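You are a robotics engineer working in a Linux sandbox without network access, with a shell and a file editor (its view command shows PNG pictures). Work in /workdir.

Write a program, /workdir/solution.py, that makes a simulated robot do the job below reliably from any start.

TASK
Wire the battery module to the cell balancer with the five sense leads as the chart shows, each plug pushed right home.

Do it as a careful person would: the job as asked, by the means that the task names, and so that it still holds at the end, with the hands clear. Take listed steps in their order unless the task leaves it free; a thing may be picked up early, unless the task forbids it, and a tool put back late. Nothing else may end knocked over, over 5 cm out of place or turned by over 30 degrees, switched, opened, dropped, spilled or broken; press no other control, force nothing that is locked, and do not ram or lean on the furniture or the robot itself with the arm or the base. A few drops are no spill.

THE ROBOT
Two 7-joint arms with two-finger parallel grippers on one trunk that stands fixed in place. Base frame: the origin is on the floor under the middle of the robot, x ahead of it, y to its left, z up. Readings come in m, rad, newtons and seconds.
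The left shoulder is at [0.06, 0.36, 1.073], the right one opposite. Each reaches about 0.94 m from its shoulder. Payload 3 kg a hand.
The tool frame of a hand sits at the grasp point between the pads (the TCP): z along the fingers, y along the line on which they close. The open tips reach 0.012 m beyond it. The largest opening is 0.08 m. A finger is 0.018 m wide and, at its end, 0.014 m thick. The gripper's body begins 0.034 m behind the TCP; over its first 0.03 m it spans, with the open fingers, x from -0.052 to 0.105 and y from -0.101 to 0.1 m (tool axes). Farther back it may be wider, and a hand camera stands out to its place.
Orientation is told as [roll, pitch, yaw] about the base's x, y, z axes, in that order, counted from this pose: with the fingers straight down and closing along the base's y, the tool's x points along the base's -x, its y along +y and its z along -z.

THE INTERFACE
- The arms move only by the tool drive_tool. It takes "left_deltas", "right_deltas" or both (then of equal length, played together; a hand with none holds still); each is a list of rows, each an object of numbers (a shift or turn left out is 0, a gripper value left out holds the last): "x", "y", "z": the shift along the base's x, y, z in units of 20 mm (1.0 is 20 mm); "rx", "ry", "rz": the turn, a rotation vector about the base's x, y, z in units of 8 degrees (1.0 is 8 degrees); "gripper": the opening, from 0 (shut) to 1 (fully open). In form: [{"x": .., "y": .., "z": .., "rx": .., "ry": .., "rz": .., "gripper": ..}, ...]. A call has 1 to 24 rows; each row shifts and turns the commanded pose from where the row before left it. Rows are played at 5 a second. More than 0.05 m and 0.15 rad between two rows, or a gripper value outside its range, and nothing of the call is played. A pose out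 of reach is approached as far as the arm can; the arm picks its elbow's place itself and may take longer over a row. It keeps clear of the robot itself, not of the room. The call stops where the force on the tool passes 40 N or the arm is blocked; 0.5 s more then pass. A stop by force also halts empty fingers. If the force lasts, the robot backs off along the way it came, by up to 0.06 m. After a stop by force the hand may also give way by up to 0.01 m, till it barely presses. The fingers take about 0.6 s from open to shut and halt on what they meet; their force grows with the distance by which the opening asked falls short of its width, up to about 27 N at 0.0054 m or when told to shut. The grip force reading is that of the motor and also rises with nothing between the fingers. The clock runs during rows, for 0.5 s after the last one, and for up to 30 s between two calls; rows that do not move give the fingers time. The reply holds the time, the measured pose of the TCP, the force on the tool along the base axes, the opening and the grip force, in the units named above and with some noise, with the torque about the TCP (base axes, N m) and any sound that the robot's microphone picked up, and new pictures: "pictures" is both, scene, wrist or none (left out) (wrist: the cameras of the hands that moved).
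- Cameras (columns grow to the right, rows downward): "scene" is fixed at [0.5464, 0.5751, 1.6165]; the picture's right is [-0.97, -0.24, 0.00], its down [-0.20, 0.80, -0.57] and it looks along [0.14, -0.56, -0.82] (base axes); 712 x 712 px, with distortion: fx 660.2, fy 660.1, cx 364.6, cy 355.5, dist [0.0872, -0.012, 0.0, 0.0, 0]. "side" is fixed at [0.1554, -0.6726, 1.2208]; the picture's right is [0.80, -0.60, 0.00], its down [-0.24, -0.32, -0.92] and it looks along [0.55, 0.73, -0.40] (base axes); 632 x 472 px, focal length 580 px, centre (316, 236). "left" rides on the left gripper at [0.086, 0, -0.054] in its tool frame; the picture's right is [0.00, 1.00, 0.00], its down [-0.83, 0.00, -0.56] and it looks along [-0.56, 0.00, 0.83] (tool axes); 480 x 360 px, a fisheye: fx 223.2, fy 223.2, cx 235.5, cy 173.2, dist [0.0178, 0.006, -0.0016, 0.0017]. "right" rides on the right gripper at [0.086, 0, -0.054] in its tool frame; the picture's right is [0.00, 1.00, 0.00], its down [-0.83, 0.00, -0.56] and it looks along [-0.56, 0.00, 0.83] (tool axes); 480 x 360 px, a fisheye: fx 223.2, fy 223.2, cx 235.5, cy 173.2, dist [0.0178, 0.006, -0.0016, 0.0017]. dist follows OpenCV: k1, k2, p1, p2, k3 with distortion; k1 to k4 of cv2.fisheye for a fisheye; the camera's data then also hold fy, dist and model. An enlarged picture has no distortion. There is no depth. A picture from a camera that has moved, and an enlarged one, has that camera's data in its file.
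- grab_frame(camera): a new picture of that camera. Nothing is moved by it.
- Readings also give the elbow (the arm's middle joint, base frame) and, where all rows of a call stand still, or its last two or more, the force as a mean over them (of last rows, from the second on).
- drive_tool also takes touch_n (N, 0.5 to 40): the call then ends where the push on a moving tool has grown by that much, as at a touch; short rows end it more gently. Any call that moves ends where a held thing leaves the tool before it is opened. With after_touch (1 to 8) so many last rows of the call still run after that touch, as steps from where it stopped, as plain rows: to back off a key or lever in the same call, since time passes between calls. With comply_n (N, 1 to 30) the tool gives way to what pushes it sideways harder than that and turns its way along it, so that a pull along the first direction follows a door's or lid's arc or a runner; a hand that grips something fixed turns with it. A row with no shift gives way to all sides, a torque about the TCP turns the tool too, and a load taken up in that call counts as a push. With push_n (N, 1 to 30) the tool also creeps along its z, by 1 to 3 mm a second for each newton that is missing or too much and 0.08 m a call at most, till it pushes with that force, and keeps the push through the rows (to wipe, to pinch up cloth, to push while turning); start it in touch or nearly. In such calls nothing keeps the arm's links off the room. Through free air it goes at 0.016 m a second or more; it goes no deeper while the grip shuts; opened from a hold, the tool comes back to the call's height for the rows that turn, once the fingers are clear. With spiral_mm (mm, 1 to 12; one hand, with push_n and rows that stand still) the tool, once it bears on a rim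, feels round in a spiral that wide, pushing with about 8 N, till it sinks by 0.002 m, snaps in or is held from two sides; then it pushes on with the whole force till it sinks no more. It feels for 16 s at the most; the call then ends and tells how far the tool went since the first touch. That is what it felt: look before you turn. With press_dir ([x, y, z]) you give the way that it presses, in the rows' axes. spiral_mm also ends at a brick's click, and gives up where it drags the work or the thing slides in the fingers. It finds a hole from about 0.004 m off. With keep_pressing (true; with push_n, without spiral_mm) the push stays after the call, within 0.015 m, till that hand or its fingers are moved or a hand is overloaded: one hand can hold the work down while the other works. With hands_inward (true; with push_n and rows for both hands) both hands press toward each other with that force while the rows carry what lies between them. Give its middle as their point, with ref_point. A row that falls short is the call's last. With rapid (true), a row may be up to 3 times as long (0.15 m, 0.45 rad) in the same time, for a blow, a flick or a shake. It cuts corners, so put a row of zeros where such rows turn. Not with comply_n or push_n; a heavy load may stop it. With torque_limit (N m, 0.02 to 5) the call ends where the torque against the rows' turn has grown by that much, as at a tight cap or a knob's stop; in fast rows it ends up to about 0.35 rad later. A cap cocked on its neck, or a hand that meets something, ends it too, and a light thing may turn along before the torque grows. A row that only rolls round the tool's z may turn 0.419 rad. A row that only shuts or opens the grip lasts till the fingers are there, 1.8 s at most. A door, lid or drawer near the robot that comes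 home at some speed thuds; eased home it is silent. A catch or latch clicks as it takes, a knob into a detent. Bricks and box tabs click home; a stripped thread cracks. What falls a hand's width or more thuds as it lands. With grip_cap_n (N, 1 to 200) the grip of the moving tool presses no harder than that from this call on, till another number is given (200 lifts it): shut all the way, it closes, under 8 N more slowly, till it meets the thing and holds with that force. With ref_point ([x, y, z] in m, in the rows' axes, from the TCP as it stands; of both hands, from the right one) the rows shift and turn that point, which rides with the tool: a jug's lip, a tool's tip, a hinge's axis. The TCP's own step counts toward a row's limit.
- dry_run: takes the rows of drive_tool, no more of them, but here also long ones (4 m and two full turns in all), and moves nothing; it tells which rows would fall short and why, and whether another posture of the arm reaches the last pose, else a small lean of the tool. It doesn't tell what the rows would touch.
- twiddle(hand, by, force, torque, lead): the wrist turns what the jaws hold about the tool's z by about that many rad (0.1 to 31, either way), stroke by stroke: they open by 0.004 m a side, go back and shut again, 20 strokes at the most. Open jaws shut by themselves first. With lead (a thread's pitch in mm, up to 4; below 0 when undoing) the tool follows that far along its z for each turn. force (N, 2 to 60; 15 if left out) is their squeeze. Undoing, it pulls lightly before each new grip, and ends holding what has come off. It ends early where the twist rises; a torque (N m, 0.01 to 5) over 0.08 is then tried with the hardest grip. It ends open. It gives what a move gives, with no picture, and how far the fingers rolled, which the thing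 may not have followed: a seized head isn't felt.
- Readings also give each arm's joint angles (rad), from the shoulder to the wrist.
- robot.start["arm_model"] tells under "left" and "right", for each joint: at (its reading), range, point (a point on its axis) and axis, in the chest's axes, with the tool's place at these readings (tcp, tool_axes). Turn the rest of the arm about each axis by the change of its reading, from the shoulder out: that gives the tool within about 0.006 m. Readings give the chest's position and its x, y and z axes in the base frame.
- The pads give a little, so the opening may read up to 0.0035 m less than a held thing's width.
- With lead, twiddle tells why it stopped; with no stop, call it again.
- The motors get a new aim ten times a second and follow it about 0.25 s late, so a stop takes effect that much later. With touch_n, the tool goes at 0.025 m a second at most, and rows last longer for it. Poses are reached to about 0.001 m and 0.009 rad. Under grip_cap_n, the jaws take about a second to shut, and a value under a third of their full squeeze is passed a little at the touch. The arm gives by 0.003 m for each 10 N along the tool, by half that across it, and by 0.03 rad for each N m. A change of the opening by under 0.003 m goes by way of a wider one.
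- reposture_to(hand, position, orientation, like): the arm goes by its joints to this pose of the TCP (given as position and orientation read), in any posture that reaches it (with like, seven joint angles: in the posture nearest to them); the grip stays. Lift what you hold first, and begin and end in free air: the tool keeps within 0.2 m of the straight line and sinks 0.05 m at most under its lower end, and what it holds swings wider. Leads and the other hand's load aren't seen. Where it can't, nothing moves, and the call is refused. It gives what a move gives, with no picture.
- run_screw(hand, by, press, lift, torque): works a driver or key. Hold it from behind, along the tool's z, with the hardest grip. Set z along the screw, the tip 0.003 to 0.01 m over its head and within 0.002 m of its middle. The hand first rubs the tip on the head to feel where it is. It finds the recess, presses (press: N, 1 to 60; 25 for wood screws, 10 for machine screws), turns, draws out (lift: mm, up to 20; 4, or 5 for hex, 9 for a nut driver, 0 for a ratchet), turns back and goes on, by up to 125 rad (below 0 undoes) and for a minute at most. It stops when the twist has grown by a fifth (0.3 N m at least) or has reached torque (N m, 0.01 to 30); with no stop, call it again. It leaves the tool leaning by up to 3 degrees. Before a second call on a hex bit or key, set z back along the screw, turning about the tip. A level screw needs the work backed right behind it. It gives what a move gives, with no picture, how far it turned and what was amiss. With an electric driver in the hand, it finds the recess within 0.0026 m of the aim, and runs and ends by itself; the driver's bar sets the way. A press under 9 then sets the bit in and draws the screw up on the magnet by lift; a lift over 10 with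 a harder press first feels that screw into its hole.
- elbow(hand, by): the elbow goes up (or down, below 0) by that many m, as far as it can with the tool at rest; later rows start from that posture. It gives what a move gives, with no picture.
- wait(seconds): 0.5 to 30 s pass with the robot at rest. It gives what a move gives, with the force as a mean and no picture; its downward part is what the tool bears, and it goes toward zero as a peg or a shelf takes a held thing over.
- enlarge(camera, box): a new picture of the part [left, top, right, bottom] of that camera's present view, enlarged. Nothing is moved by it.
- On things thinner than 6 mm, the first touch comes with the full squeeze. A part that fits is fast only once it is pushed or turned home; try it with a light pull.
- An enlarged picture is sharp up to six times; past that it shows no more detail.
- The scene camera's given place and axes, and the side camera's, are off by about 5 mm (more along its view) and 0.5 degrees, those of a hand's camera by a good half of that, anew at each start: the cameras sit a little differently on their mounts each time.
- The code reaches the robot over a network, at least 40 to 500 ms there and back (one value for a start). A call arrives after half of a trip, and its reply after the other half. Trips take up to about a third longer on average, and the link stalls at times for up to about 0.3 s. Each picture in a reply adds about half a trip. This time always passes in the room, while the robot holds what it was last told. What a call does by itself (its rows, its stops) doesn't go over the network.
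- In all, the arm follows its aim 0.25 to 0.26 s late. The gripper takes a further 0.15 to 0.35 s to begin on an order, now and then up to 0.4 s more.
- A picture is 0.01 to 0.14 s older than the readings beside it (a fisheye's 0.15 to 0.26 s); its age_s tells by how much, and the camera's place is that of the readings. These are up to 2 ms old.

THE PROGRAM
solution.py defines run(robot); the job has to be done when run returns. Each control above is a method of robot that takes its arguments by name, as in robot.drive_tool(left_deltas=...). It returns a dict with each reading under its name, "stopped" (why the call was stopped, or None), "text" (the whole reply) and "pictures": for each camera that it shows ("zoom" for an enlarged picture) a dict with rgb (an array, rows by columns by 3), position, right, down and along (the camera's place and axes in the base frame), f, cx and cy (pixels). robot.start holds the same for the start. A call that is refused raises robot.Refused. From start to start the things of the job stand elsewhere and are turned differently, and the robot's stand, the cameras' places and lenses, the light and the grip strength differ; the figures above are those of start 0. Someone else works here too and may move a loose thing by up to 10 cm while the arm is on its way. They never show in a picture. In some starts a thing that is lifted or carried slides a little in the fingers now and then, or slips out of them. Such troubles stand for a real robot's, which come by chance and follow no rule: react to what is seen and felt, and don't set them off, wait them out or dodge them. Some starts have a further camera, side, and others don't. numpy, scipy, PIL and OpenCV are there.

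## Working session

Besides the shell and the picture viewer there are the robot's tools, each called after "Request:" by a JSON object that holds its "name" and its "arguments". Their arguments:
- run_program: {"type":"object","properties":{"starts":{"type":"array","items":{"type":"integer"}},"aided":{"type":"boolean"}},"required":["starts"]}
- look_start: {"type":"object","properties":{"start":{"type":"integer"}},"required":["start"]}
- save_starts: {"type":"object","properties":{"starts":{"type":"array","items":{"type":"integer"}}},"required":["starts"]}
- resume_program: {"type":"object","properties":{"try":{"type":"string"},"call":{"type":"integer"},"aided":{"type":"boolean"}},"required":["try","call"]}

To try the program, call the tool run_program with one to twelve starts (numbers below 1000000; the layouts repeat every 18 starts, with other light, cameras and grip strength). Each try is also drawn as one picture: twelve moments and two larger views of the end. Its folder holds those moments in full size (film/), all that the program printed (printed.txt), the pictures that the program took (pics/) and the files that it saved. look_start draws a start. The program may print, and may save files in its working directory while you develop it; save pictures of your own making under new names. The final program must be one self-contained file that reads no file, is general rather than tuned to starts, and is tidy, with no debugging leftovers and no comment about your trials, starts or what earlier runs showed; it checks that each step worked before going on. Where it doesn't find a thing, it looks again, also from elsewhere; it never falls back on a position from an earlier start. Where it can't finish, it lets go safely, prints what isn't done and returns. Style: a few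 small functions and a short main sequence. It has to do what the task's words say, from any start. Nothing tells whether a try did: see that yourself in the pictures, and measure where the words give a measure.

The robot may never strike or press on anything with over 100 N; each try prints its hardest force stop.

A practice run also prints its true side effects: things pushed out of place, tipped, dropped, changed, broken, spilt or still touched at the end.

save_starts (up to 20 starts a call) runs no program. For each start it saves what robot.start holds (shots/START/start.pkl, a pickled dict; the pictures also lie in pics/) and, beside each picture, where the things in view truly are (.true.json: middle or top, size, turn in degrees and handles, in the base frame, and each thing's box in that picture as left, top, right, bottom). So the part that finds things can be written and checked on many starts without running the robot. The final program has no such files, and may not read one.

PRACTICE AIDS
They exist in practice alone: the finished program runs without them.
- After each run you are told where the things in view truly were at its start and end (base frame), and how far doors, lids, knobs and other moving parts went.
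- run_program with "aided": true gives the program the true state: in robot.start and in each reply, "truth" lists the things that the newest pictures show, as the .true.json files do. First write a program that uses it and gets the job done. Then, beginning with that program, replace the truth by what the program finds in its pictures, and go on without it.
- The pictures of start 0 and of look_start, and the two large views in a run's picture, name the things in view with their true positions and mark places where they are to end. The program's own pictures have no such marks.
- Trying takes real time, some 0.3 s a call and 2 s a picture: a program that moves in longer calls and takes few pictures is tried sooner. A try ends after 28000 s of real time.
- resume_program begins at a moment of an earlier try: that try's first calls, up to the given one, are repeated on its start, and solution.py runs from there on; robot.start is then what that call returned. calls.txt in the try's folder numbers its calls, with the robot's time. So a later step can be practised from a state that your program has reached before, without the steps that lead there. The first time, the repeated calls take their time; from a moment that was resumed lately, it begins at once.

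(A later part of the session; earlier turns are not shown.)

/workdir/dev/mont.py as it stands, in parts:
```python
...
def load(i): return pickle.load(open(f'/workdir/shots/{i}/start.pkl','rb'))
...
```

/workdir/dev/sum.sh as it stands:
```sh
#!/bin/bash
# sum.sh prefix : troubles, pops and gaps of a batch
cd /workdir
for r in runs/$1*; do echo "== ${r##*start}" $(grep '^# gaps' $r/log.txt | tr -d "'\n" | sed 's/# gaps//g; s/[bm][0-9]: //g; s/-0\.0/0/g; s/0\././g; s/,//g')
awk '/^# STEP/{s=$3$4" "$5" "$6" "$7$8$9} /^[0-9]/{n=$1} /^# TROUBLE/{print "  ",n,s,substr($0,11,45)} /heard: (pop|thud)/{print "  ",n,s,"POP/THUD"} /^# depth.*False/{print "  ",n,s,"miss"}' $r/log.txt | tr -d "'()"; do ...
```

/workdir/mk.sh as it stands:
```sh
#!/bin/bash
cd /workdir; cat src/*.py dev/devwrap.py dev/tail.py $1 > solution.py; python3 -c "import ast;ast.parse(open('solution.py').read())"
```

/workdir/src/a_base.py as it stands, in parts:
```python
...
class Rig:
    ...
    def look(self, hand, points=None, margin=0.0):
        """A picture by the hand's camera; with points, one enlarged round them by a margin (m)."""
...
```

```bash
cd /workdir; ./mk.sh; R=runs/029_start346; grep ' drive l ' $R/log.txt | awk '$1>=20 && $1<=135' | sed 's/ F \[[^]]*\]//; s/ w 0[.0-9]*//; s/drive l //; s/,//g; s/the left tool went.*//; s/; the commanded.*//' | cut -c1-190 | awk 'NR%2==0 || $1>100'; tail -3 $R/log.txt | cut -c1-200; ls $R | grep -v pkl
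```

```text
23 27.3 6 [0.6981 0.3008 0.7735] [0.0 -18.1 -26.8] q [-0.0 0.7 0.1 2.0 0.2 0.1 -0.6]
25 29.5 1 [0.6962 0.3004 0.7577] [0.0 -18.1 -26.8] q [-0.0 0.7 0.1 2.0 0.2 0.1 -0.7]
27 32.0 3 [0.6967 0.2878 0.8172] [0.1 -18.0 -26.9] q [0.0 0.6 0.1 2.1 0.2 0.2 -0.6]
29 36.8 1 [0.5918 0.3008 0.7606] [-0.2 -17.8 -84.8] q [-0.4 0.6 0.5 2.3 0.2 0.3 -1.7]
31 39.2 2 [0.5899 0.3014 0.8131] [-0.1 -17.8 -84.8] q [-0.5 0.5 0.5 2.3 0.2 0.4 -1.7]
52 73.9 7 [0.6923 0.2969 0.9905] [0.2 14.0 -0.2] q [-0.1 0.5 0.2 1.6 -0.1 1.3 0.1]
58 87.4 10 [0.7218 0.3978 0.842] [0.0 42.2 115.9] q [-0.3 0.6 0.1 1.8 1.1 0.8 1.0]
61 92.4 2 [0.7213 0.3952 0.7772] [0.1 41.8 117.3] q [-0.3 0.8 0.1 1.8 1.1 0.7 0.9]
63 94.9 1 [0.7217 0.3954 0.7586] [-0.5 41.9 116.9] q [-0.3 0.8 0.1 1.8 1.1 0.7 0.9]
65 99.9 13 [0.651 0.4211 0.7802] [-0.3 41.7 83.8] q [-0.3 0.8 0.1 1.8 0.7 1.1 0.7]
67 102.9 1 [0.6507 0.4212 0.76] [-0.2 41.6 83.8] q [-0.3 0.8 0.1 1.8 0.7 1.0 0.7]
69 107.6 16 [0.5952 0.3762 0.93] [0.0 -10.4 -0.1] q [-0.1 0.1 0.1 2.4 0.0 0.5 -0.0]
77 124.6 10 [0.6226 0.5154 0.9384] [-0.2 -0.3 -25.1] q [-0.3 0.3 0.0 2.1 -0.0 0.8 -0.7]
83 135.2 7 [0.7347 0.2617 0.8359] [0.0 -26.2 -3.3] q [0.2 0.6 -0.1 2.0 -0.1 0.1 0.2]
86 138.5 2 [0.7349 0.2615 0.7749] [0.3 -25.6 -3.4] q [0.2 0.8 -0.1 1.9 -0.1 -0.0 0.2]
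88 141.5 1 [0.7355 0.26 0.7567] [0.2 -25.6 -3.3] q [0.2 0.8 -0.1 1.9 -0.1 -0.0 0.2]
90 147.2 16 [0.6484 0.2823 0.7774] [0.3 -25.8 90.6] q [1.0 0.9 -0.8 1.9 0.3 0.7 1.7]
92 149.6 1 [0.6478 0.2829 0.7593] [0.3 -25.8 90.6] q [1.0 0.9 -0.8 1.9 0.3 0.7 1.7]
94 154.2 15 [0.5927 0.3755 0.9308] [0.0 -10.1 0.0] q [0.5 0.1 -0.5 2.4 0.1 0.5 -0.1]
102 173.6 18 [0.7093 0.5481 0.8703] [0.0 -9.7 71.7] q [0.3 0.7 -0.7 1.8 0.4 0.7 0.8]
104 177.2 14 [0.7674 0.5297 0.8386] [0.2 -17.8 71.8] q [0.4 0.9 -0.7 1.6 0.4 0.7 0.9]
106 182.5 16 [0.7692 0.5336 0.7776] [0.1 -18.6 70.8] q [0.3 1.0 -0.6 1.5 0.4 0.6 0.9]
107 183.7 2 [0.7702 0.5306 0.7768] [0.0 -18.6 71.3] q [0.3 1.0 -0.6 1.5 0.4 0.6 0.9]
108 184.9 1 [0.7706 0.5313 0.758] [0.1 -18.6 71.3] q [0.3 1.1 -0.6 1.5 0.4 0.6 0.9]
109 186.1 1 [0.7707 0.5312 0.7581] [0.1 -18.6 71.3] q [0.3 1.1 -0.6 1.5 0.4 0.6 0.9]
110 187.3 3 [0.7682 0.5189 0.8175] [0.1 -18.6 71.3] q [0.4 1.0 -0.7 1.6 0.4 0.6 0.9]
112 195.8 24 [0.5604 0.1155 1.1685] [0.0 -1.7 70.1] q [1.6 -0.0 -1.1 1.8 -0.1 1.3 1.7]
113 196.8 2 [0.5517 0.0703 1.2046] [-0.2 0.1 70.2] q [1.6 0.1 -1.1 1.7 0.0 1.4 1.7]
114 199.1 9 [0.5526 0.2807 1.2043] [0.0 -0.1 70.2] q [1.4 -0.5 -1.0 1.9 -0.4 1.5 1.7]
115 204.6 21 [0.5855 0.6203 0.7785] [-0.1 -17.9 94.9] q [2.2 -0.7 -2.6 2.0 -1.1 0.7 2.1]
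116 206.0 1 [0.5857 0.6202 0.7581] [0.0 -17.8 95.0] q [2.3 -0.7 -2.8 2.0 -1.1 0.6 2.1]
117 207.4 1 [0.5857 0.6202 0.7581] [0.0 -17.9 94.9] q [2.3 -0.7 -2.8 2.0 -1.1 0.6 2.1]
118 208.4 2 [0.5834 0.6178 0.8084] [0.0 -17.9 94.9] q [2.2 -0.6 -2.6 2.1 -1.0 0.7 2.0]
119 211.9 15 [0.5934 0.3714 0.9307] [0.1 -10.1 0.0] q [1.8 -0.4 -1.9 2.4 -0.7 0.6 0.5]
123 220.4 15 [0.5884 0.2914 0.8736] [0.3 -9.6 88.9] q [2.9 -0.3 -2.7 2.2 -0.5 0.7 2.1]
124 221.5 1 [0.5885 0.2916 0.8737] [0.3 -9.6 88.9] q [2.9 -0.3 -2.7 2.2 -0.5 0.7 2.1]
125 222.5 2 [0.5886 0.292 0.9249] [-0.2 -9.8 88.9] q [2.6 -0.2 -2.5 2.2 -0.4 0.8 2.0]
126 225.7 13 [0.5948 0.3762 0.9312] [-0.4 -10.0 0.0] q [2.0 -0.3 -2.0 2.4 -0.5 0.5 0.3]
129 232.6 15 [0.5381 0.2856 0.8746] [0.3 -9.7 88.5] q [2.9 -0.2 -2.7 2.4 -0.4 0.6 2.1]
130 233.7 1 [0.5383 0.2861 0.8737] [0.3 -9.7 88.4] q [2.9 -0.2 -2.7 2.4 -0.4 0.6 2.1]
131 234.7 2 [0.5381 0.2863 0.9216] [-0.3 -9.3 88.5] q [2.8 -0.1 -2.6 2.4 -0.3 0.7 2.0]
132 237.8 13 [0.5929 0.377 0.9298] [-0.3 -9.9 -0.1] q [2.1 -0.2 -2.1 2.4 -0.3 0.5 0.2]
864 1722.8 drive l 1 [0.7523, 0.2741, 0.8034] [0.8, -18.1, 0.1] F [0.4, 0.6, -0.6] w 0.0241 q [2.4, -1.1, -2.2, 1.7, -1.4, 0.8, 0.9]
865 1723.8 drive l 2 [0.7523, 0.2741, 0.8534] [-0.2, -18.0, 0.4] F [-0.2, 0.0, 0.3] w 0.0241 q [2.4, -1.1, -2.1, 1.8, -1.4, 0.8, 0.9]
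866 1728.2 drive l 19 [0.5939, 0.3769, 0.9291] [0.0, -9.9, 0.0] F [0.0, 0.4, 0.5] w 0.0241 q [1.7, -0.8, -1.7, 2.3, -1.1, 0.9, 0.7]
log.txt
pics
printed.txt
solution.py
```

```bash
cd /workdir && python3 - <<'E'
import glob,re,pickle,numpy as np
s=pickle.load(open('shots/0/start.pkl','rb'))
m=s['arm_model']['left']
print([np.round(j['range'],2).tolist() for j in (m['joints'] if 'joints' in m else m)] if not isinstance(m,dict) or 'joints' in m else {k:np.round(v,2).tolist() for k,v in m.items() if k=='range'})
pat=re.compile(r'(\d+) \S+ drive ([lr]) \d+ \[(.*?)\] \[(.*?)\].* q \[(.*?)\]')
allq=[]
for f in sorted(glob.glob('runs/0[23]*/log.txt')):
    if not 21<=int(f[5:8]): continue
    last={}; look={'l':[],'r':[]}; Q={'l':[],'r':[]}; miss=0
    for l in open(f):
        g=pat.match(l)
        if g: last[g[2]]=np.array(g[5].split(','),float); Q[g[2]].append(last[g[2]])
        if l.startswith('# ends'):
            for h in last: look[h].append(last[h])
        miss+='did not reach its place (None' in l
    if not look['l']: continue
    o=[]
    for h in 'lr':
        q=np.array(Q[h]); k=np.array(look[h]); allq+=[abs(k[:,[0,2]]).max()]
        if abs(q[:,[0,2]]).max()>2.1 or miss: o.append(f'{h} max{abs(q[:,[0,2,4]]).max(0)} look{k[abs(k[:,0]).argmax(),:3]}')
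    if o: print(f[5:17],miss,*o)
print(np.percentile(allq,[10,25,50,75,90,97]))
E
```

```text
{'range': [[-2.86, 2.86], [-1.73, 1.73], [-2.86, 2.86], [0.1, 3.04], [-2.86, 2.86], [-0.58, 3.12], [-3.65, 2.08]]}
021_start257 0 l max[2.3 2.  1.6] look[ 1.3  0.3 -1.2]
026_start351 0 l max[2.6 2.4 1.5] look[-2.5 -0.4  2.2]
027_start351 0 r max[2.5 2.1 2.2] look[ 1.1  0.3 -0.7]
028_start359 1 l max[1.3 1.1 1. ] look[-0.6  0.4  0.1] r max[1.4 0.8 1.3] look[ 0.6  0.3 -0.2]
029_start346 32 l max[2.9 2.9 1.7] look[ 2.5 -0.8 -2.1] r max[1.3 0.8 1.1] look[ 0.6  0.3 -0.4]
030_start365 2 l max[2.9 2.5 1.6] look[ 1.9 -0.5 -2. ] r max[1.4 0.9 1.9] look[ 0.7  0.3 -0.7]
[0.4 0.6 0.8 1.  1.2 1.3]
```

```bash
cd /workdir && cat > dev/seg.sh <<'E'
#!/bin/bash
# seg.sh run first last : calls of a run, shortened
echo "-- $1"; awk -v a=$2 -v b=$3 '/^[0-9]/{n=$1} n>=a && n<=b' /workdir/runs/$1/log.txt | sed 's/np.float64//g; s/array//g; s/  */ /g; s/ q \[[^]]*\]//; s/the [a-z]* tool went since the first touch/went/; s/; the commanded.*//; s/stops so far: [0-9]*, the hardest at [0-9]* N//; s/,//g; s/ drive//; s/(the readings.*//' | grep -v '^# fit\|enlarge\|grab' | cut -c1-${4:-170}
E
chmod +x dev/seg.sh; for r in 363 376; do n=$(awk '/^[0-9]/{n=$1} /^# hoist/{k=n} END{print k}' runs/030_start$r/log.txt); dev/seg.sh 030_start$r $((n-1)) $((n+7)); done; dev/sum.sh 030_start365 | cut -c1-110 | head -16;  dev/sum.sh 030_start367 | cut -c1-110 | head -40
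```

```text
-- 030_start363
427 891.7 l 1 [0.7519 0.3549 0.8006] [0.2 -17.7 -0.3] F [0.0 -1.6 0.8] w 0.0112
428 894.1 l 9 [0.7119 0.355 0.8011] [0.2 -17.7 -0.2] F [-0.8 0.6 0.8] w 0.0112 heard: pop
# hoist [ 0.6511 0.0248 1.3346 0. 50. ] [0.6211 0.0248 0.7396]
429 895.8 r 5 [0.5927 -0.334 0.9382] [0.2 0.2 24.7] F [-0.1 0.1 -0.2] w 0.0303
430 901.2 l 24 [0.6877 0.2227 1.0372] [-0.1 -30.5 0.0] F [0.9 -0.8 -1.5] w 0.0111
431 906.7 l 24 [0.661 0.0706 1.2489] [1.4 -43.6 -0.9] F [-0.1 -0.7 -0.5] w 0.0 heard: thud thud  stopped in row 24 (left hand): the force on the tool passed its limit at 
# TROUBLE the left hand did not reach its place (stopped in row 24 (left hand): the force on the tool passed its limit at 42 N 
432 907.7 l 1 [0.6608 0.0705 1.2472] [1.3 -43.6 -0.9] F [0.7 0.2 -0.8] w 0.022 
433 908.7 l 2 [0.6611 0.0699 1.2963] [-0.2 -43.4 0.2] F [0.1 -0.2 0.3] w 0.022 
434 911.7 l 12 [0.5896 0.3329 1.2958] [-0.2 -43.5 0.1] F [-0.5 0.5 0.2] w 0.022 
435 915.7 r 17 [0.7394 -0.0236 0.965] [-0.1 0.0 -90.1] F [-0.3 0.7 0.4] w 0.0303 
-- 030_start376
462 1043.4 l 1 [0.7516 0.135 0.8025] [0.3 -18.0 -0.4] F [-1.5 -3.0 -0.4] w 0.011
463 1045.8 l 8 [0.7115 0.1376 0.8024] [0.3 -17.9 -0.5] F [-0.4 -0.3 0.0] w 0.011 heard: pop
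# hoist [ 0.6536 -0.0747 1.3367 0. 50. ] [ 0.6236 -0.0747 0.7417]
464 1047.5 r 5 [0.596 -0.4346 0.9384] [0.1 -0.1 25.2] F [-0.3 0.6 0.2] w 0.0303
465 1053.1 l 24 [0.6854 0.0484 1.0568] [0.3 -31.8 -0.4] F [-0.3 0.5 -0.7] w 0.011
466 1058.0 l 24 [0.6615 -0.0404 1.2687] [0.4 -45.5 -0.2] F [-0.7 -0.4 -0.3] w 0.0 heard: thud stopped in row 21 (left hand): the held thing left the tool
# TROUBLE the left hand did not reach its place (stopped in row 21 (left hand): the held thing left the tool
467 1059.3 l 1 [0.6618 -0.0399 1.2686] [0.4 -45.4 -0.2] F [0.0 -0.3 0.2] w 0.0222
468 1060.5 l 2 [0.6618 -0.0383 1.3185] [-0.2 -45.3 0.2] F [0.1 0.2 -1.0] w 0.0222
469 1063.9 l 13 [0.5946 0.2378 1.3203] [-0.1 -45.3 0.1] F [-0.2 -0.4 1.1] w 0.0222
470 1068.3 r 18 [0.747 -0.1248 0.9641] [0.0 0.0 -90.0] F [-0.8 -0.6 0.2] w 0.0303
== 365 {-.1 .0 .0 15.0} {.1 -.2 .0 3.2} {-.1 .0 .1 .3} {.0 -.1 .3 .5} {0 .0 .0 .3} {.0 -.1 .2} {-.2 .5 .1} {-.
   254 balancer,1 plug_in right 15,18.0,-0.005 POP/THUD
   255 balancer,1 plug_in right 15,18.0,-0.005 the plug is not in the fingers as it should b
   333 balancer,1 plug_in right 28,18.0,-0.005 the plug is not in the fingers as it should b
   365 balancer,1 plug_in right 0,18.0,-0.005 the right hand did not reach its place stopp
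   369 balancer,1 plug_in right 0,18.0,-0.005 POP/THUD
   373 balancer,1 plug_in right 0,18.0,-0.005 the right hand did not reach its place stopp
   380 module,4 haul left 0,18.0,-0.005 POP/THUD
   428 balancer,3 haul right 0,18.0,-0.005 POP/THUD
   428 balancer,3 haul right 0,18.0,-0.005 the right hand did not reach its place stopp
   446 balancer,4 shift right 0,-42,0.004 a lead lies over the plug
   546 module,4 plug_in left 0,18.0,-0.005 POP/THUD
   571 balancer,4 haul right 0,18.0,-0.005 POP/THUD
   573 balancer,4 haul right 0,18.0,-0.005 POP/THUD
   573 balancer,4 haul right 0,18.0,-0.005 the right hand did not reach its place stopp
   603 module,4 haul left 0,18.0,-0.005 POP/THUD
== 367 {.0 .0 .1 0} {.0 .0 .0 -.1} {11.5 11.0 11.0 11.0} {11.5 11.0 11.0 11.0 11.0} {13.6 .4 -.6} {-.1 .0 .0 .
   307 module,4 haul left 0,18.0,-0.005 POP/THUD
   329 balancer,4 plug_in right 15,18.0,-0.005 a lead lies over the plug
   368 balancer,4 plug_in right 28,18.0,-0.005 the right hand did not reach its place stopp
   387 balancer,4 plug_in right 15,18.0,-0.005 a lead lies over the plug
   402 balancer,4 shift right 28,18.0,-0.005 the right hand did not reach its place stopp
   405 balancer,4 shift right 28,18.0,-0.005 POP/THUD
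   406 balancer,4 shift right 28,18.0,-0.005 the right hand did not reach its place stopp
   408 balancer,4 shift right 28,18.0,-0.005 POP/THUD
   408 balancer,4 shift right 28,18.0,-0.005 the right hand did not reach its place stopp
   410 balancer,4 shift right 28,18.0,-0.005 the right hand did not reach its place stopp
   413 balancer,4 shift right 28,18.0,-0.005 POP/THUD
   413 balancer,4 shift right 28,18.0,-0.005 the right hand did not reach its place stopp
   518 balancer,2 haul right 0,18.0,-0.005 the right hand did not reach its place stopp
   533 module,0 make_way left 0,18.0,-0.005 POP/THUD
   602 balancer,2 haul right 15,18.0,-0.005 a lead lies over the plug
   690 module,2 shift left 28,-32,0.004 a lead lies over the plug
   708 module,2 shift left 208,27,0.004 POP/THUD
   708 module,2 shift left 208,27,0.004 the left hand did not reach its place stoppe
   726 balancer,2 haul right 0,18.0,-0.005 POP/THUD
   809 module,2 plug_in left 0,18.0,-0.005 POP/THUD
   812 module,2 plug_in left 0,18.0,-0.005 POP/THUD
   834 module,2 haul left 0,18.0,-0.005 POP/THUD
```

```bash
cd /workdir && ls && cat mk.sh && wc -l src/*.py && cat src/e_act.py
```

```text
dev
mk.sh
pics
runs
shots
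solution.py
src
src_v2
src_v3
src_v4
src_v5
src_v6
start0
view
#!/bin/bash
cd /workdir; cat src/*.py dev/devwrap.py dev/tail.py $1 > solution.py; python3 -c "import ast;ast.parse(open('solution.py').read())"
  244 src/a_base.py
   74 src/b_sockets.py
  238 src/c_plugs.py
  247 src/d_plan.py
  402 src/e_act.py
 1205 total
# ---------------------------------------------------------------- moving about

def raised(place, by):
    return place + [0, 0, by, 0, 0]


def pace(rig, bench, hand):
    """The length of a row: short from low down, where the loop of a plugged lead may have caught on the hand."""
    return 0.012 if bench.home and rig.place(hand)[2] < bench.top(hand) + 0.15 else 0.03


def travel(rig, bench, hand, goal, **options):
    """Go to a place over the leads, if need be by the lane before the devices; the other hand makes room."""
    lane, height = bench.front - 0.13, bench.top(hand) + 0.1
    start, end = rig.place(hand), np.array(goal)
    start[2], end[2] = max(start[2], height), max(end[2], height)
    route = [start, end]
    if min(clearance(at, OPENING, bench.solids()) for at in np.linspace(start, end, 12)[1:-1]) < 0.012:
        route[1:1] = [np.r_[min(at[0], lane), at[1:]] for at in route]
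    other, (x, y, z, *angles) = OTHER[hand], rig.place(OTHER[hand])
    if SIDE[hand] * (goal[1] - y) < 0.3:
        x, z = min(x, lane - 0.05), max(z, height + 0.08)
        rig.go(other, [x, y, z, *angles], [x, goal[1] - SIDE[hand] * 0.36, z, *angles], step=pace(rig, bench, other))
    rig.go(hand, *route, goal, step=pace(rig, bench, hand), **options)


def lookout(bench, hand, view=LOOKOUTS[0]):
    back, out, up, yaw, tilt = view
    return np.array([*bench.panel(SERVES[hand]).centre + [-back, SIDE[hand] * out, up], SIDE[hand] * yaw, tilt])


def survey(rig, bench):
    """Both hands look over their halves of the bench for loose plugs; from elsewhere too, if one is missing."""
    bench.views, sightings = [], []
    for view in LOOKOUTS:
        for hand in HANDS:
            if np.linalg.norm(rig.place(hand)[:3] - lookout(bench, hand, view)[:3]) > 0.01:
                with suppress(Trouble):
                    travel(rig, bench, hand, lookout(bench, hand, view), rest=1)
        for hand in HANDS:
            pic = coloured(rig.look(hand))
            middle = np.array([bench.front - 0.06, pic['position'][1], bench.top(hand)])
            sightings += [(np.linalg.norm(plug.centre - pic['position']), plug)
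                          for plug in find_plugs(pic, middle, (0.44, 0.7), bench.solids())]
            bench.views.append(pic)
        bench.loose = []
        for _, plug in sorted(sightings, key=lambda sighting: sighting[0]):
            if all(other.colour != plug.colour or np.linalg.norm(other.centre - plug.centre) > 0.03
                   for other in bench.loose):
                bench.loose.append(plug)
        bench.ends = open_ends(bench)
        if sum(plug.mismatch < 0.22 for plug in bench.ends.values()) + len(bench.home) == 10:
            break
    bench.last.update({socket: plug.centre for socket, plug in bench.ends.items()})


# ---------------------------------------------------------------- measuring the devices

def measure_panels(rig, bench, devices):
    """Each hand named views its device from three sides, which also tells how its camera is mounted.
    Returns whether the views agree."""
    pics, mismatches = {hand: [] for hand in devices}, []
    for back, out, up, yaw, tilt in PANEL_VIEWS:
        rig.move({hand: [[*bench.panel(device).centre + [-back, SIDE[hand] * out, up], SIDE[hand] * yaw, tilt]]
                  for hand, device in devices.items()}, rest=2)
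        for hand, device in devices.items():
            rig.error[hand] = np.zeros(6)
            pics[hand].append(rig.look(hand, bench.panel(device).sockets, 0.025))
    for hand, device in devices.items():
        bench.panels[hand, device], rig.error[hand], mismatch = fit_panel(pics[hand], device, bench.panel(device))
        mismatches.append(mismatch)
    return max(mismatches) < 1


def locate_devices(rig, bench):
    """Find and measure both rows of sockets. Where the right hand falls short, the left one helps out."""
    for x, y in (0.59, 0.12), (0.55, 0.25), (0.55, -0.02):
        rig.move({hand: [[x, y + SIDE[hand] * 0.2, 0.93, 0, 22]] for hand in HANDS}, rest=1, opening=OPENING)
        bench.panels = {(hand, device): find_panel(rig.look(hand), device) for hand, device in SERVES.items()}
        if not all(bench.panels.values()) or not measure_panels(rig, bench, SERVES):
            continue
        if 'right' in hands_for(bench, 'balancer', 0):
            return
        rig.go('right', lookout(bench, 'right') - [0, 0.2, 0, 0, 0])
        if measure_panels(rig, bench, {'left': 'balancer'}):
            return
    raise Trouble('the sockets were not found')


def look_at_chart(rig, bench):
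    x, y, z = bench.panel('balancer').centre
    for aside, up in (-0.03, 0.3), (-0.15, 0.34), (0.06, 0.38):
        travel(rig, bench, 'right', np.array([x - 0.16, y + aside, z + up, 0, 35]), rest=1)
        bench.chart = read_chart(rig.look('right', [x + 0.26, y, z + 0.11], 0.3))
        if bench.chart:
            return
    raise Trouble('the chart could not be read')


# ---------------------------------------------------------------- handling plugs

def check_held(rig, hand, widest=ASKEW):
    if not rig.holds_plug(hand, widest):
        raise Trouble('the plug is not in the fingers as it should be')


def look_closely(rig, bench, plug, grasp):
    """The plug as it is seen from two sides."""
    hand, above = grasp.hand, raised(grasp.place, 0.08)
    across = min((heading(above[3] + turn) for turn in (90, -90)), key=lambda way: way[0])
    pics = []
    for place in (above + [*0.06 * across + 0.03 * UP, 0, -8], above):
        travel(rig, bench, hand, place, opening=grasp.opening, rest=2)
        pics.append(coloured(rig.look(hand, plug.centre, 0.06)))
    seen = pin_down(pics, plug, bench.top(hand), bench.solids())
    if seen is None:
        raise Trouble('the plug is no longer where it was')
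    return seen


def grip_seated(rig, bench, grasp):
    """Close the hand on a plug in its socket. Tells whether it is there."""
    travel(rig, bench, grasp.hand, raised(grasp.place, 0.03), opening=grasp.opening, rest=1)
    rig.move({grasp.hand: [grasp.place]}, touch_n=6)
    rig.grip(grasp.hand, 0)
    return rig.holds_plug(grasp.hand)


def unplug(rig, bench, socket, grasp):
    if grip_seated(rig, bench, grasp):
        rig.go(grasp.hand, grasp.place - [*0.04 * heading(grasp.place[3]), 0, 0], step=0.005)
    bench.home.discard(socket)
    check_held(rig, grasp.hand)
    return grasp


def pick(rig, bench, socket, grasp, styles):
    """Take the plug meant for a socket and lift it. Returns the grasp as made."""
    if socket in bench.home:
        return unplug(rig, bench, socket, grasp)
    hand, plug = grasp.hand, bench.ends[socket]
    seen = look_closely(rig, bench, plug, grasp)
    if seen.cover > 0.06 and socket not in bench.covered:
        bench.covered.add(socket)
        raise Trouble('a lead lies over the plug')
    bench.covered.discard(socket)
    bench.loose = [other for other in bench.loose if other is not plug]
    grasp = next(grasps(bench, seen, hand, [grasp.style, *styles]), None)
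    if grasp is None:
        raise Trouble('there is no room for the hand at the plug')
    travel(rig, bench, hand, raised(grasp.place, 0.018), opening=grasp.opening, rest=1)
    rig.settle(hand, raised(grasp.place, 0.018))
    rig.move({hand: [grasp.place]}, touch_n=6)
    if rig.place(hand)[2] > grasp.place[2] + 0.004:
        raise Trouble('something lies under the fingers')
    rig.grip(hand, 0)
    check_held(rig, hand)
    rig.go(hand, raised(grasp.place, 0.02), grasp.place + [*0.06 * UP - 0.012 * heading(seen.yaw), 0, 0])
    check_held(rig, hand)
    turn = 180 * round(grasp.turn / 180)
    askew = min(abs(grasp.turn - turn), np.interp(rig.width(hand), [0.013, 0.0256, 0.031], [0, 34, 62]))
    return replace(grasp, turn=turn + np.copysign(askew, grasp.turn - turn))


def lay_down(rig, bench, hand, place):
    travel(rig, bench, hand, raised(place, 0.02))
    check_held(rig, hand)
    rig.move({hand: [raised(place, 0.0005)]}, touch_n=4)
    let_go(rig, hand)


def let_go(rig, hand):
    rig.grip(hand, np.clip(rig.width(hand) + 0.011, OPENING, 0.05))
    rig.move({hand: [raised(rig.place(hand), 0.05)]})


def put_down(rig, bench, hand):
    """Give way to a lead that pulls, lower whatever the hand still holds, away from the devices, and let go."""
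    (x, y, z, yaw, tilt), pull = rig.place(hand), rig.now[hand + '_contact_force'][1]
    if abs(pull) > 5 and x < bench.front - 0.08:
        y += np.copysign(0.07, pull)
        rig.move({hand: [[x, y, z, yaw, tilt]]}, step=0.012)
    if rig.holds_plug(hand, ASKEW):
        x = min(x, bench.front - 0.13)
        rig.move({hand: [[x, y, z, yaw, tilt], [x, y, bench.top(hand) + grasp_height(tilt), yaw, tilt]]}, touch_n=5)
    let_go(rig, hand)


def shift(rig, bench, socket, grasp):
    """Move a plug to a spot where it can be taken for plugging; tug the far one clear of its neighbours."""
    far = bench.ends.get(mate(socket))
    tug = 0.06 * bool(far and not near_devices(bench, far) and not direct_grasp(bench, far, mate(socket)))
    grasp = pick(rig, bench, socket, grasp, CARRYING)
    lay_down(rig, bench, grasp.hand, free_spot(bench, socket, grasp, far_end(bench, socket), tug))


def haul(rig, bench, socket, grasp):
    """Bring a plug into the open by the other end of its lead. One near the devices is drawn away from them;
    else, or if it stays out of sight, the whole lead is lifted and laid out anew."""
    grasp, far = pick(rig, bench, socket, grasp, CARRYING), far_end(bench, socket)
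    if far[0] < bench.front - 0.12 or mate(socket) not in bench.ends and bench.tries[haul, socket] > 1:
        place, anchor = hoist_place(bench, grasp.hand)
        travel(rig, bench, grasp.hand, place, rest=15)
    else:
        route, anchor = haul_route(bench, grasp, far)
        travel(rig, bench, grasp.hand, route[0])
        rig.go(grasp.hand, route[1], step=0.025)
    bench.loose = [other for other in bench.loose if other is not bench.ends.get(mate(socket))]
    lay_down(rig, bench, grasp.hand, free_spot(bench, socket, grasp, anchor))


def make_way(rig, bench, socket, grasp):
    """Take out a plug whose lead lies across another socket, and let the other plugs go in before it."""
    for other in bench.ends:
        bench.tries[plug_in, other] = 0
    shift(rig, bench, socket, grasp)


def look_in_hand(rig, bench, hand, socket):
    """Tip the held plug toward the mat before its socket and see how it lies in the fingers."""
    panel = bench.panel(socket[0], hand)
    travel(rig, bench, hand, np.array([*panel.socket(socket[1]) + [-0.14, 0, 0.05], panel.yaw, -12]), rest=1)
    check_held(rig, hand, STRAIGHT)
    place = rig.place(hand)
    usual = replace(usual_hold(place, 90 * (rig.width(hand) > 0.012)), colour=bench.chart[socket[1]])
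    return place, held_plug(rig.look(hand, usual.centre, 0.04), usual)


def press(rig, hand, panel, **options):
    """Push the held plug toward the panel. Tells whether it has snapped in."""
    rig.drive({hand: [{}] * (2 if options else 8)}, push_n=18, press_dir=heading(panel.yaw).tolist(), **options)
    return rig.heard('snap')


def insert(rig, hand, panel, number, hold):
    """Feel the pin into its socket and push it home; if it binds, let it straighten in a slack grip."""
    rig.go(hand, raised(socket_place(panel, number, 0.04, hold), 0.03), socket_place(panel, number, 0.028, hold), rest=1)
    check_held(rig, hand)
    rig.sounds.discard('snap')
    home = press(rig, hand, panel, spiral_mm=5)
    gap = (socket_place(panel, number, 0, hold) - rig.place(hand))[:3] @ heading(panel.yaw)
    if not home and gap < 0.0125:
        rig.grip(hand, 0, grip_cap_n=3)
        rig.move({hand: [socket_place(panel, number, gap - 0.001)]}, touch_n=20)
        rig.grip(hand, 0, grip_cap_n=200)
        home = press(rig, hand, panel, spiral_mm=2) or press(rig, hand, panel)
    if not home:
        rig.go(hand, rig.place(hand) - [*0.03 * heading(panel.yaw), 0, 0])
    return home


def plug_in(rig, bench, socket, grasp):
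    hand, (device, number) = grasp.hand, socket
    grasp = pick(rig, bench, socket, grasp, PLUGGING)
    for _ in range(2):
        if insert(rig, hand, bench.panel(device, hand), number, look_in_hand(rig, bench, hand, socket)):
            bench.home.add(socket)
            bench.last.pop(socket, None)
            return let_go(rig, hand)
    lay_down(rig, bench, hand, free_spot(bench, socket, grasp, far_end(bench, socket)))
    raise Trouble('the plug did not go home')


def gaps(rig, bench, device):
    """How much farther than the others each plug of a device stands out, as seen from straight above."""
    hand, found = hands_for(bench, device, 0)[0], {}
    panel = bench.panel(device, hand)
    with suppress(Trouble):
        travel(rig, bench, hand, np.array([*panel.centre + [-0.032, 0, 0.175], SIDE[hand] * 90, 0]), rest=2)
    pic = coloured(rig.look(hand, panel.sockets - [0.02, 0, 0], 0.04))
    pic['maps']['black'] = np.maximum(pic['maps']['black'], pic['maps']['white'])    # it glares from this side
    for number in (n for d, n in bench.home if d == device):
        seated = Plug(bench.chart[number], panel.socket(number) - BODY[0] / 2 * heading(panel.yaw), panel.yaw)
        seen = best_fit([pic], [replace(seated, roll=roll) for roll in (0, 60, -60)],
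                        [0.005, 0.001, 0.0002, 1, 1, 20], bench.devices, worst=0.42)
        gap = (seated.centre - seen.centre) @ heading(panel.yaw) if seen else PIN
        found[device, number] = gap + 0.0005 * (seated.colour == 'black') if gap > -0.004 else PIN
    usual = min(np.percentile(list(found.values()), 30), 0.003)
    return {socket: gap - usual for socket, gap in found.items()}


def doubtful_plugs(rig, bench, limit):
    devices = sorted({device for device, _ in bench.home})
    return [socket for device in devices for socket, gap in gaps(rig, bench, device).items() if gap > limit]


def press_again(rig, bench, socket, grasp):
    """Push a plug home once more, or note that it has come out."""
    if grip_seated(rig, bench, grasp):
        press(rig, grasp.hand, bench.panel(socket[0], grasp.hand))
    else:
        bench.home.discard(socket)
    let_go(rig, grasp.hand)


# ---------------------------------------------------------------- the job

def plugging_cost(bench, socket):
    """Leads with a plug between the devices or near them go first, before other leads come to lie over it;
    of a lead's two ends, the one that does not drag the other."""
    plug, side = bench.ends[socket], SIDE[SERVED_BY[socket[0]]]
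    at = bench.panel(socket[0]).socket(socket[1])
    remote = [5 * SIDE[SERVED_BY[end[0]]] * (bench.ends[end].centre[1] - bench.middle) - 3 * bench.ends[end].centre[0]
              for end in (socket, mate(socket)) if end in bench.ends]
    others = [other for place, other in bench.ends.items() if place[0] == socket[0] and place != socket]
    ring = np.array([[0.024 * x, 0.014 * y, -0.005] for x, y, _ in map(heading, range(0, 360, 5))])
    touched = sum(bench.shows(plug.colour, other.at(ring)).max() > 0.7 for other in others)
    fenced = sum(side * (other.centre[1] - at[1]) < 0.03 for other in others)
    taut = max(0, np.linalg.norm(far_end(bench, socket) - at + [0.06, 0, 0]) - (LEAD - 0.07))
    return 0.8 * min(remote) + 0.2 * remote[0] + 0.6 * touched + 0.6 * fenced + min(30 * taut, 3)


def near_devices(bench, plug):
    """Whether it is the devices, or the plugs in them, that keep a hand from taking a plug for plugging."""
    return clearance(np.array([*plug.at([-BEHIND, 0, 0.011]), plug.yaw, TILT]), OPENING, bench.solids(True)) < 0.006


def next_step(bench):
    """What to do now, as (action, socket, grasp), or None. Plugs near the devices are freed first. Then
    leads are plugged in whose ends both lie ready; what is covered or was tried before waits. A plug that
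    cannot be got at in any other way is drawn out by its other end, even if that has to be unplugged."""
    ends, steps = bench.ends, []
    direct = {socket: direct_grasp(bench, plug, socket) for socket, plug in ends.items()}
    carry = {socket: direct[socket] or any_grasp(bench, plug) for socket, plug in ends.items()}
    hemmed = {socket for socket, plug in ends.items() if not direct[socket] and near_devices(bench, plug)}
    for socket, plug in ends.items():
        far = mate(socket)
        if not carry[socket]:
            continue
        lost, x = far not in ends and far not in bench.home, far_end(bench, socket)[0]
        ready = far in bench.home or direct.get(far)
        if lost or far in hemmed and not carry[far]:
            choices = [(haul, 20 if lost and x < bench.front - 0.08 else x + 0.015)]
        elif not direct[socket]:
            choices = [(shift, plug.centre[0] if socket in hemmed else 12)]
        else:
            choices = [(shift, 15 if ready else 13)]
        if direct[socket]:
            choices.append((plug_in, plugging_cost(bench, socket) + (7 if ready else 30)))
        waits = max(ramp(plug.cover, 0.02, 0.1), socket in bench.covered)
        steps += [(cost + 10 * waits, action, socket, carry[socket]) for action, cost in choices]
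    for socket in bench.home:
        if any(lies_across(bench, socket, other) for other in ends if bench.tries[plug_in, other]):
            steps.append((0, make_way, socket, seated_grasp(bench, socket)))
        if mate(socket) not in bench.home:
            steps.append((30, haul, socket, seated_grasp(bench, socket)))
    return min(steps, key=lambda step: step[0] + 4 * bench.tries[step[1:3]])[1:] if steps else None


def attempt(rig, bench, action, socket, grasp):
    bench.tries[action, socket] += 1
    try:
        action(rig, bench, socket, grasp)
    except (Trouble, rig.robot.Refused):
        bench.failed[bench.chart[socket[1]], grasp.hand, grasp.style] += 1
        put_down(rig, bench, grasp.hand)


def wire_up(rig, bench):
    while len(bench.home) < 10 and sum(bench.tries.values()) < 60:
        if rig.heard('pop'):
            for socket in doubtful_plugs(rig, bench, 0.002):
                attempt(rig, bench, press_again, socket, seated_grasp(bench, socket))
        survey(rig, bench)
        step = next_step(bench)
        if step is None:
            return
        attempt(rig, bench, *step)


def check_and_mend(rig, bench):
    """Look at all plugs and see to those that may not be right home. Returns the sockets still in doubt."""
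    doubts = doubtful_plugs(rig, bench, 0.0007)
    for remedy in press_again, plug_in, shift, press_again:
        if not doubts:
            break
        for socket in doubts:
            attempt(rig, bench, remedy, socket, seated_grasp(bench, socket))
        wire_up(rig, bench)
        doubts = doubtful_plugs(rig, bench, 0.0013)
    return doubts


def stand_clear(rig):
    for hand in HANDS:
        let_go(rig, hand)
        rig.move({hand: [[0.55, *rig.place(hand)[1:3], 0, 0]]})


def run(robot):
    rig, bench, doubts = Rig(robot), Bench(), []
    try:
        locate_devices(rig, bench)
        look_at_chart(rig, bench)
        wire_up(rig, bench)
        doubts = check_and_mend(rig, bench)
    except (Trouble, robot.Refused) as trouble:
        print('Stopped:', trouble)
    stand_clear(rig)
    undone = [LABEL[device] + str(number) for device, number in product(SHAPES, range(5))
              if (device, number) not in bench.home or (device, number) in doubts]
    print('Not plugged right home: ' + ', '.join(undone) if undone else 'All five leads are plugged in.')
```

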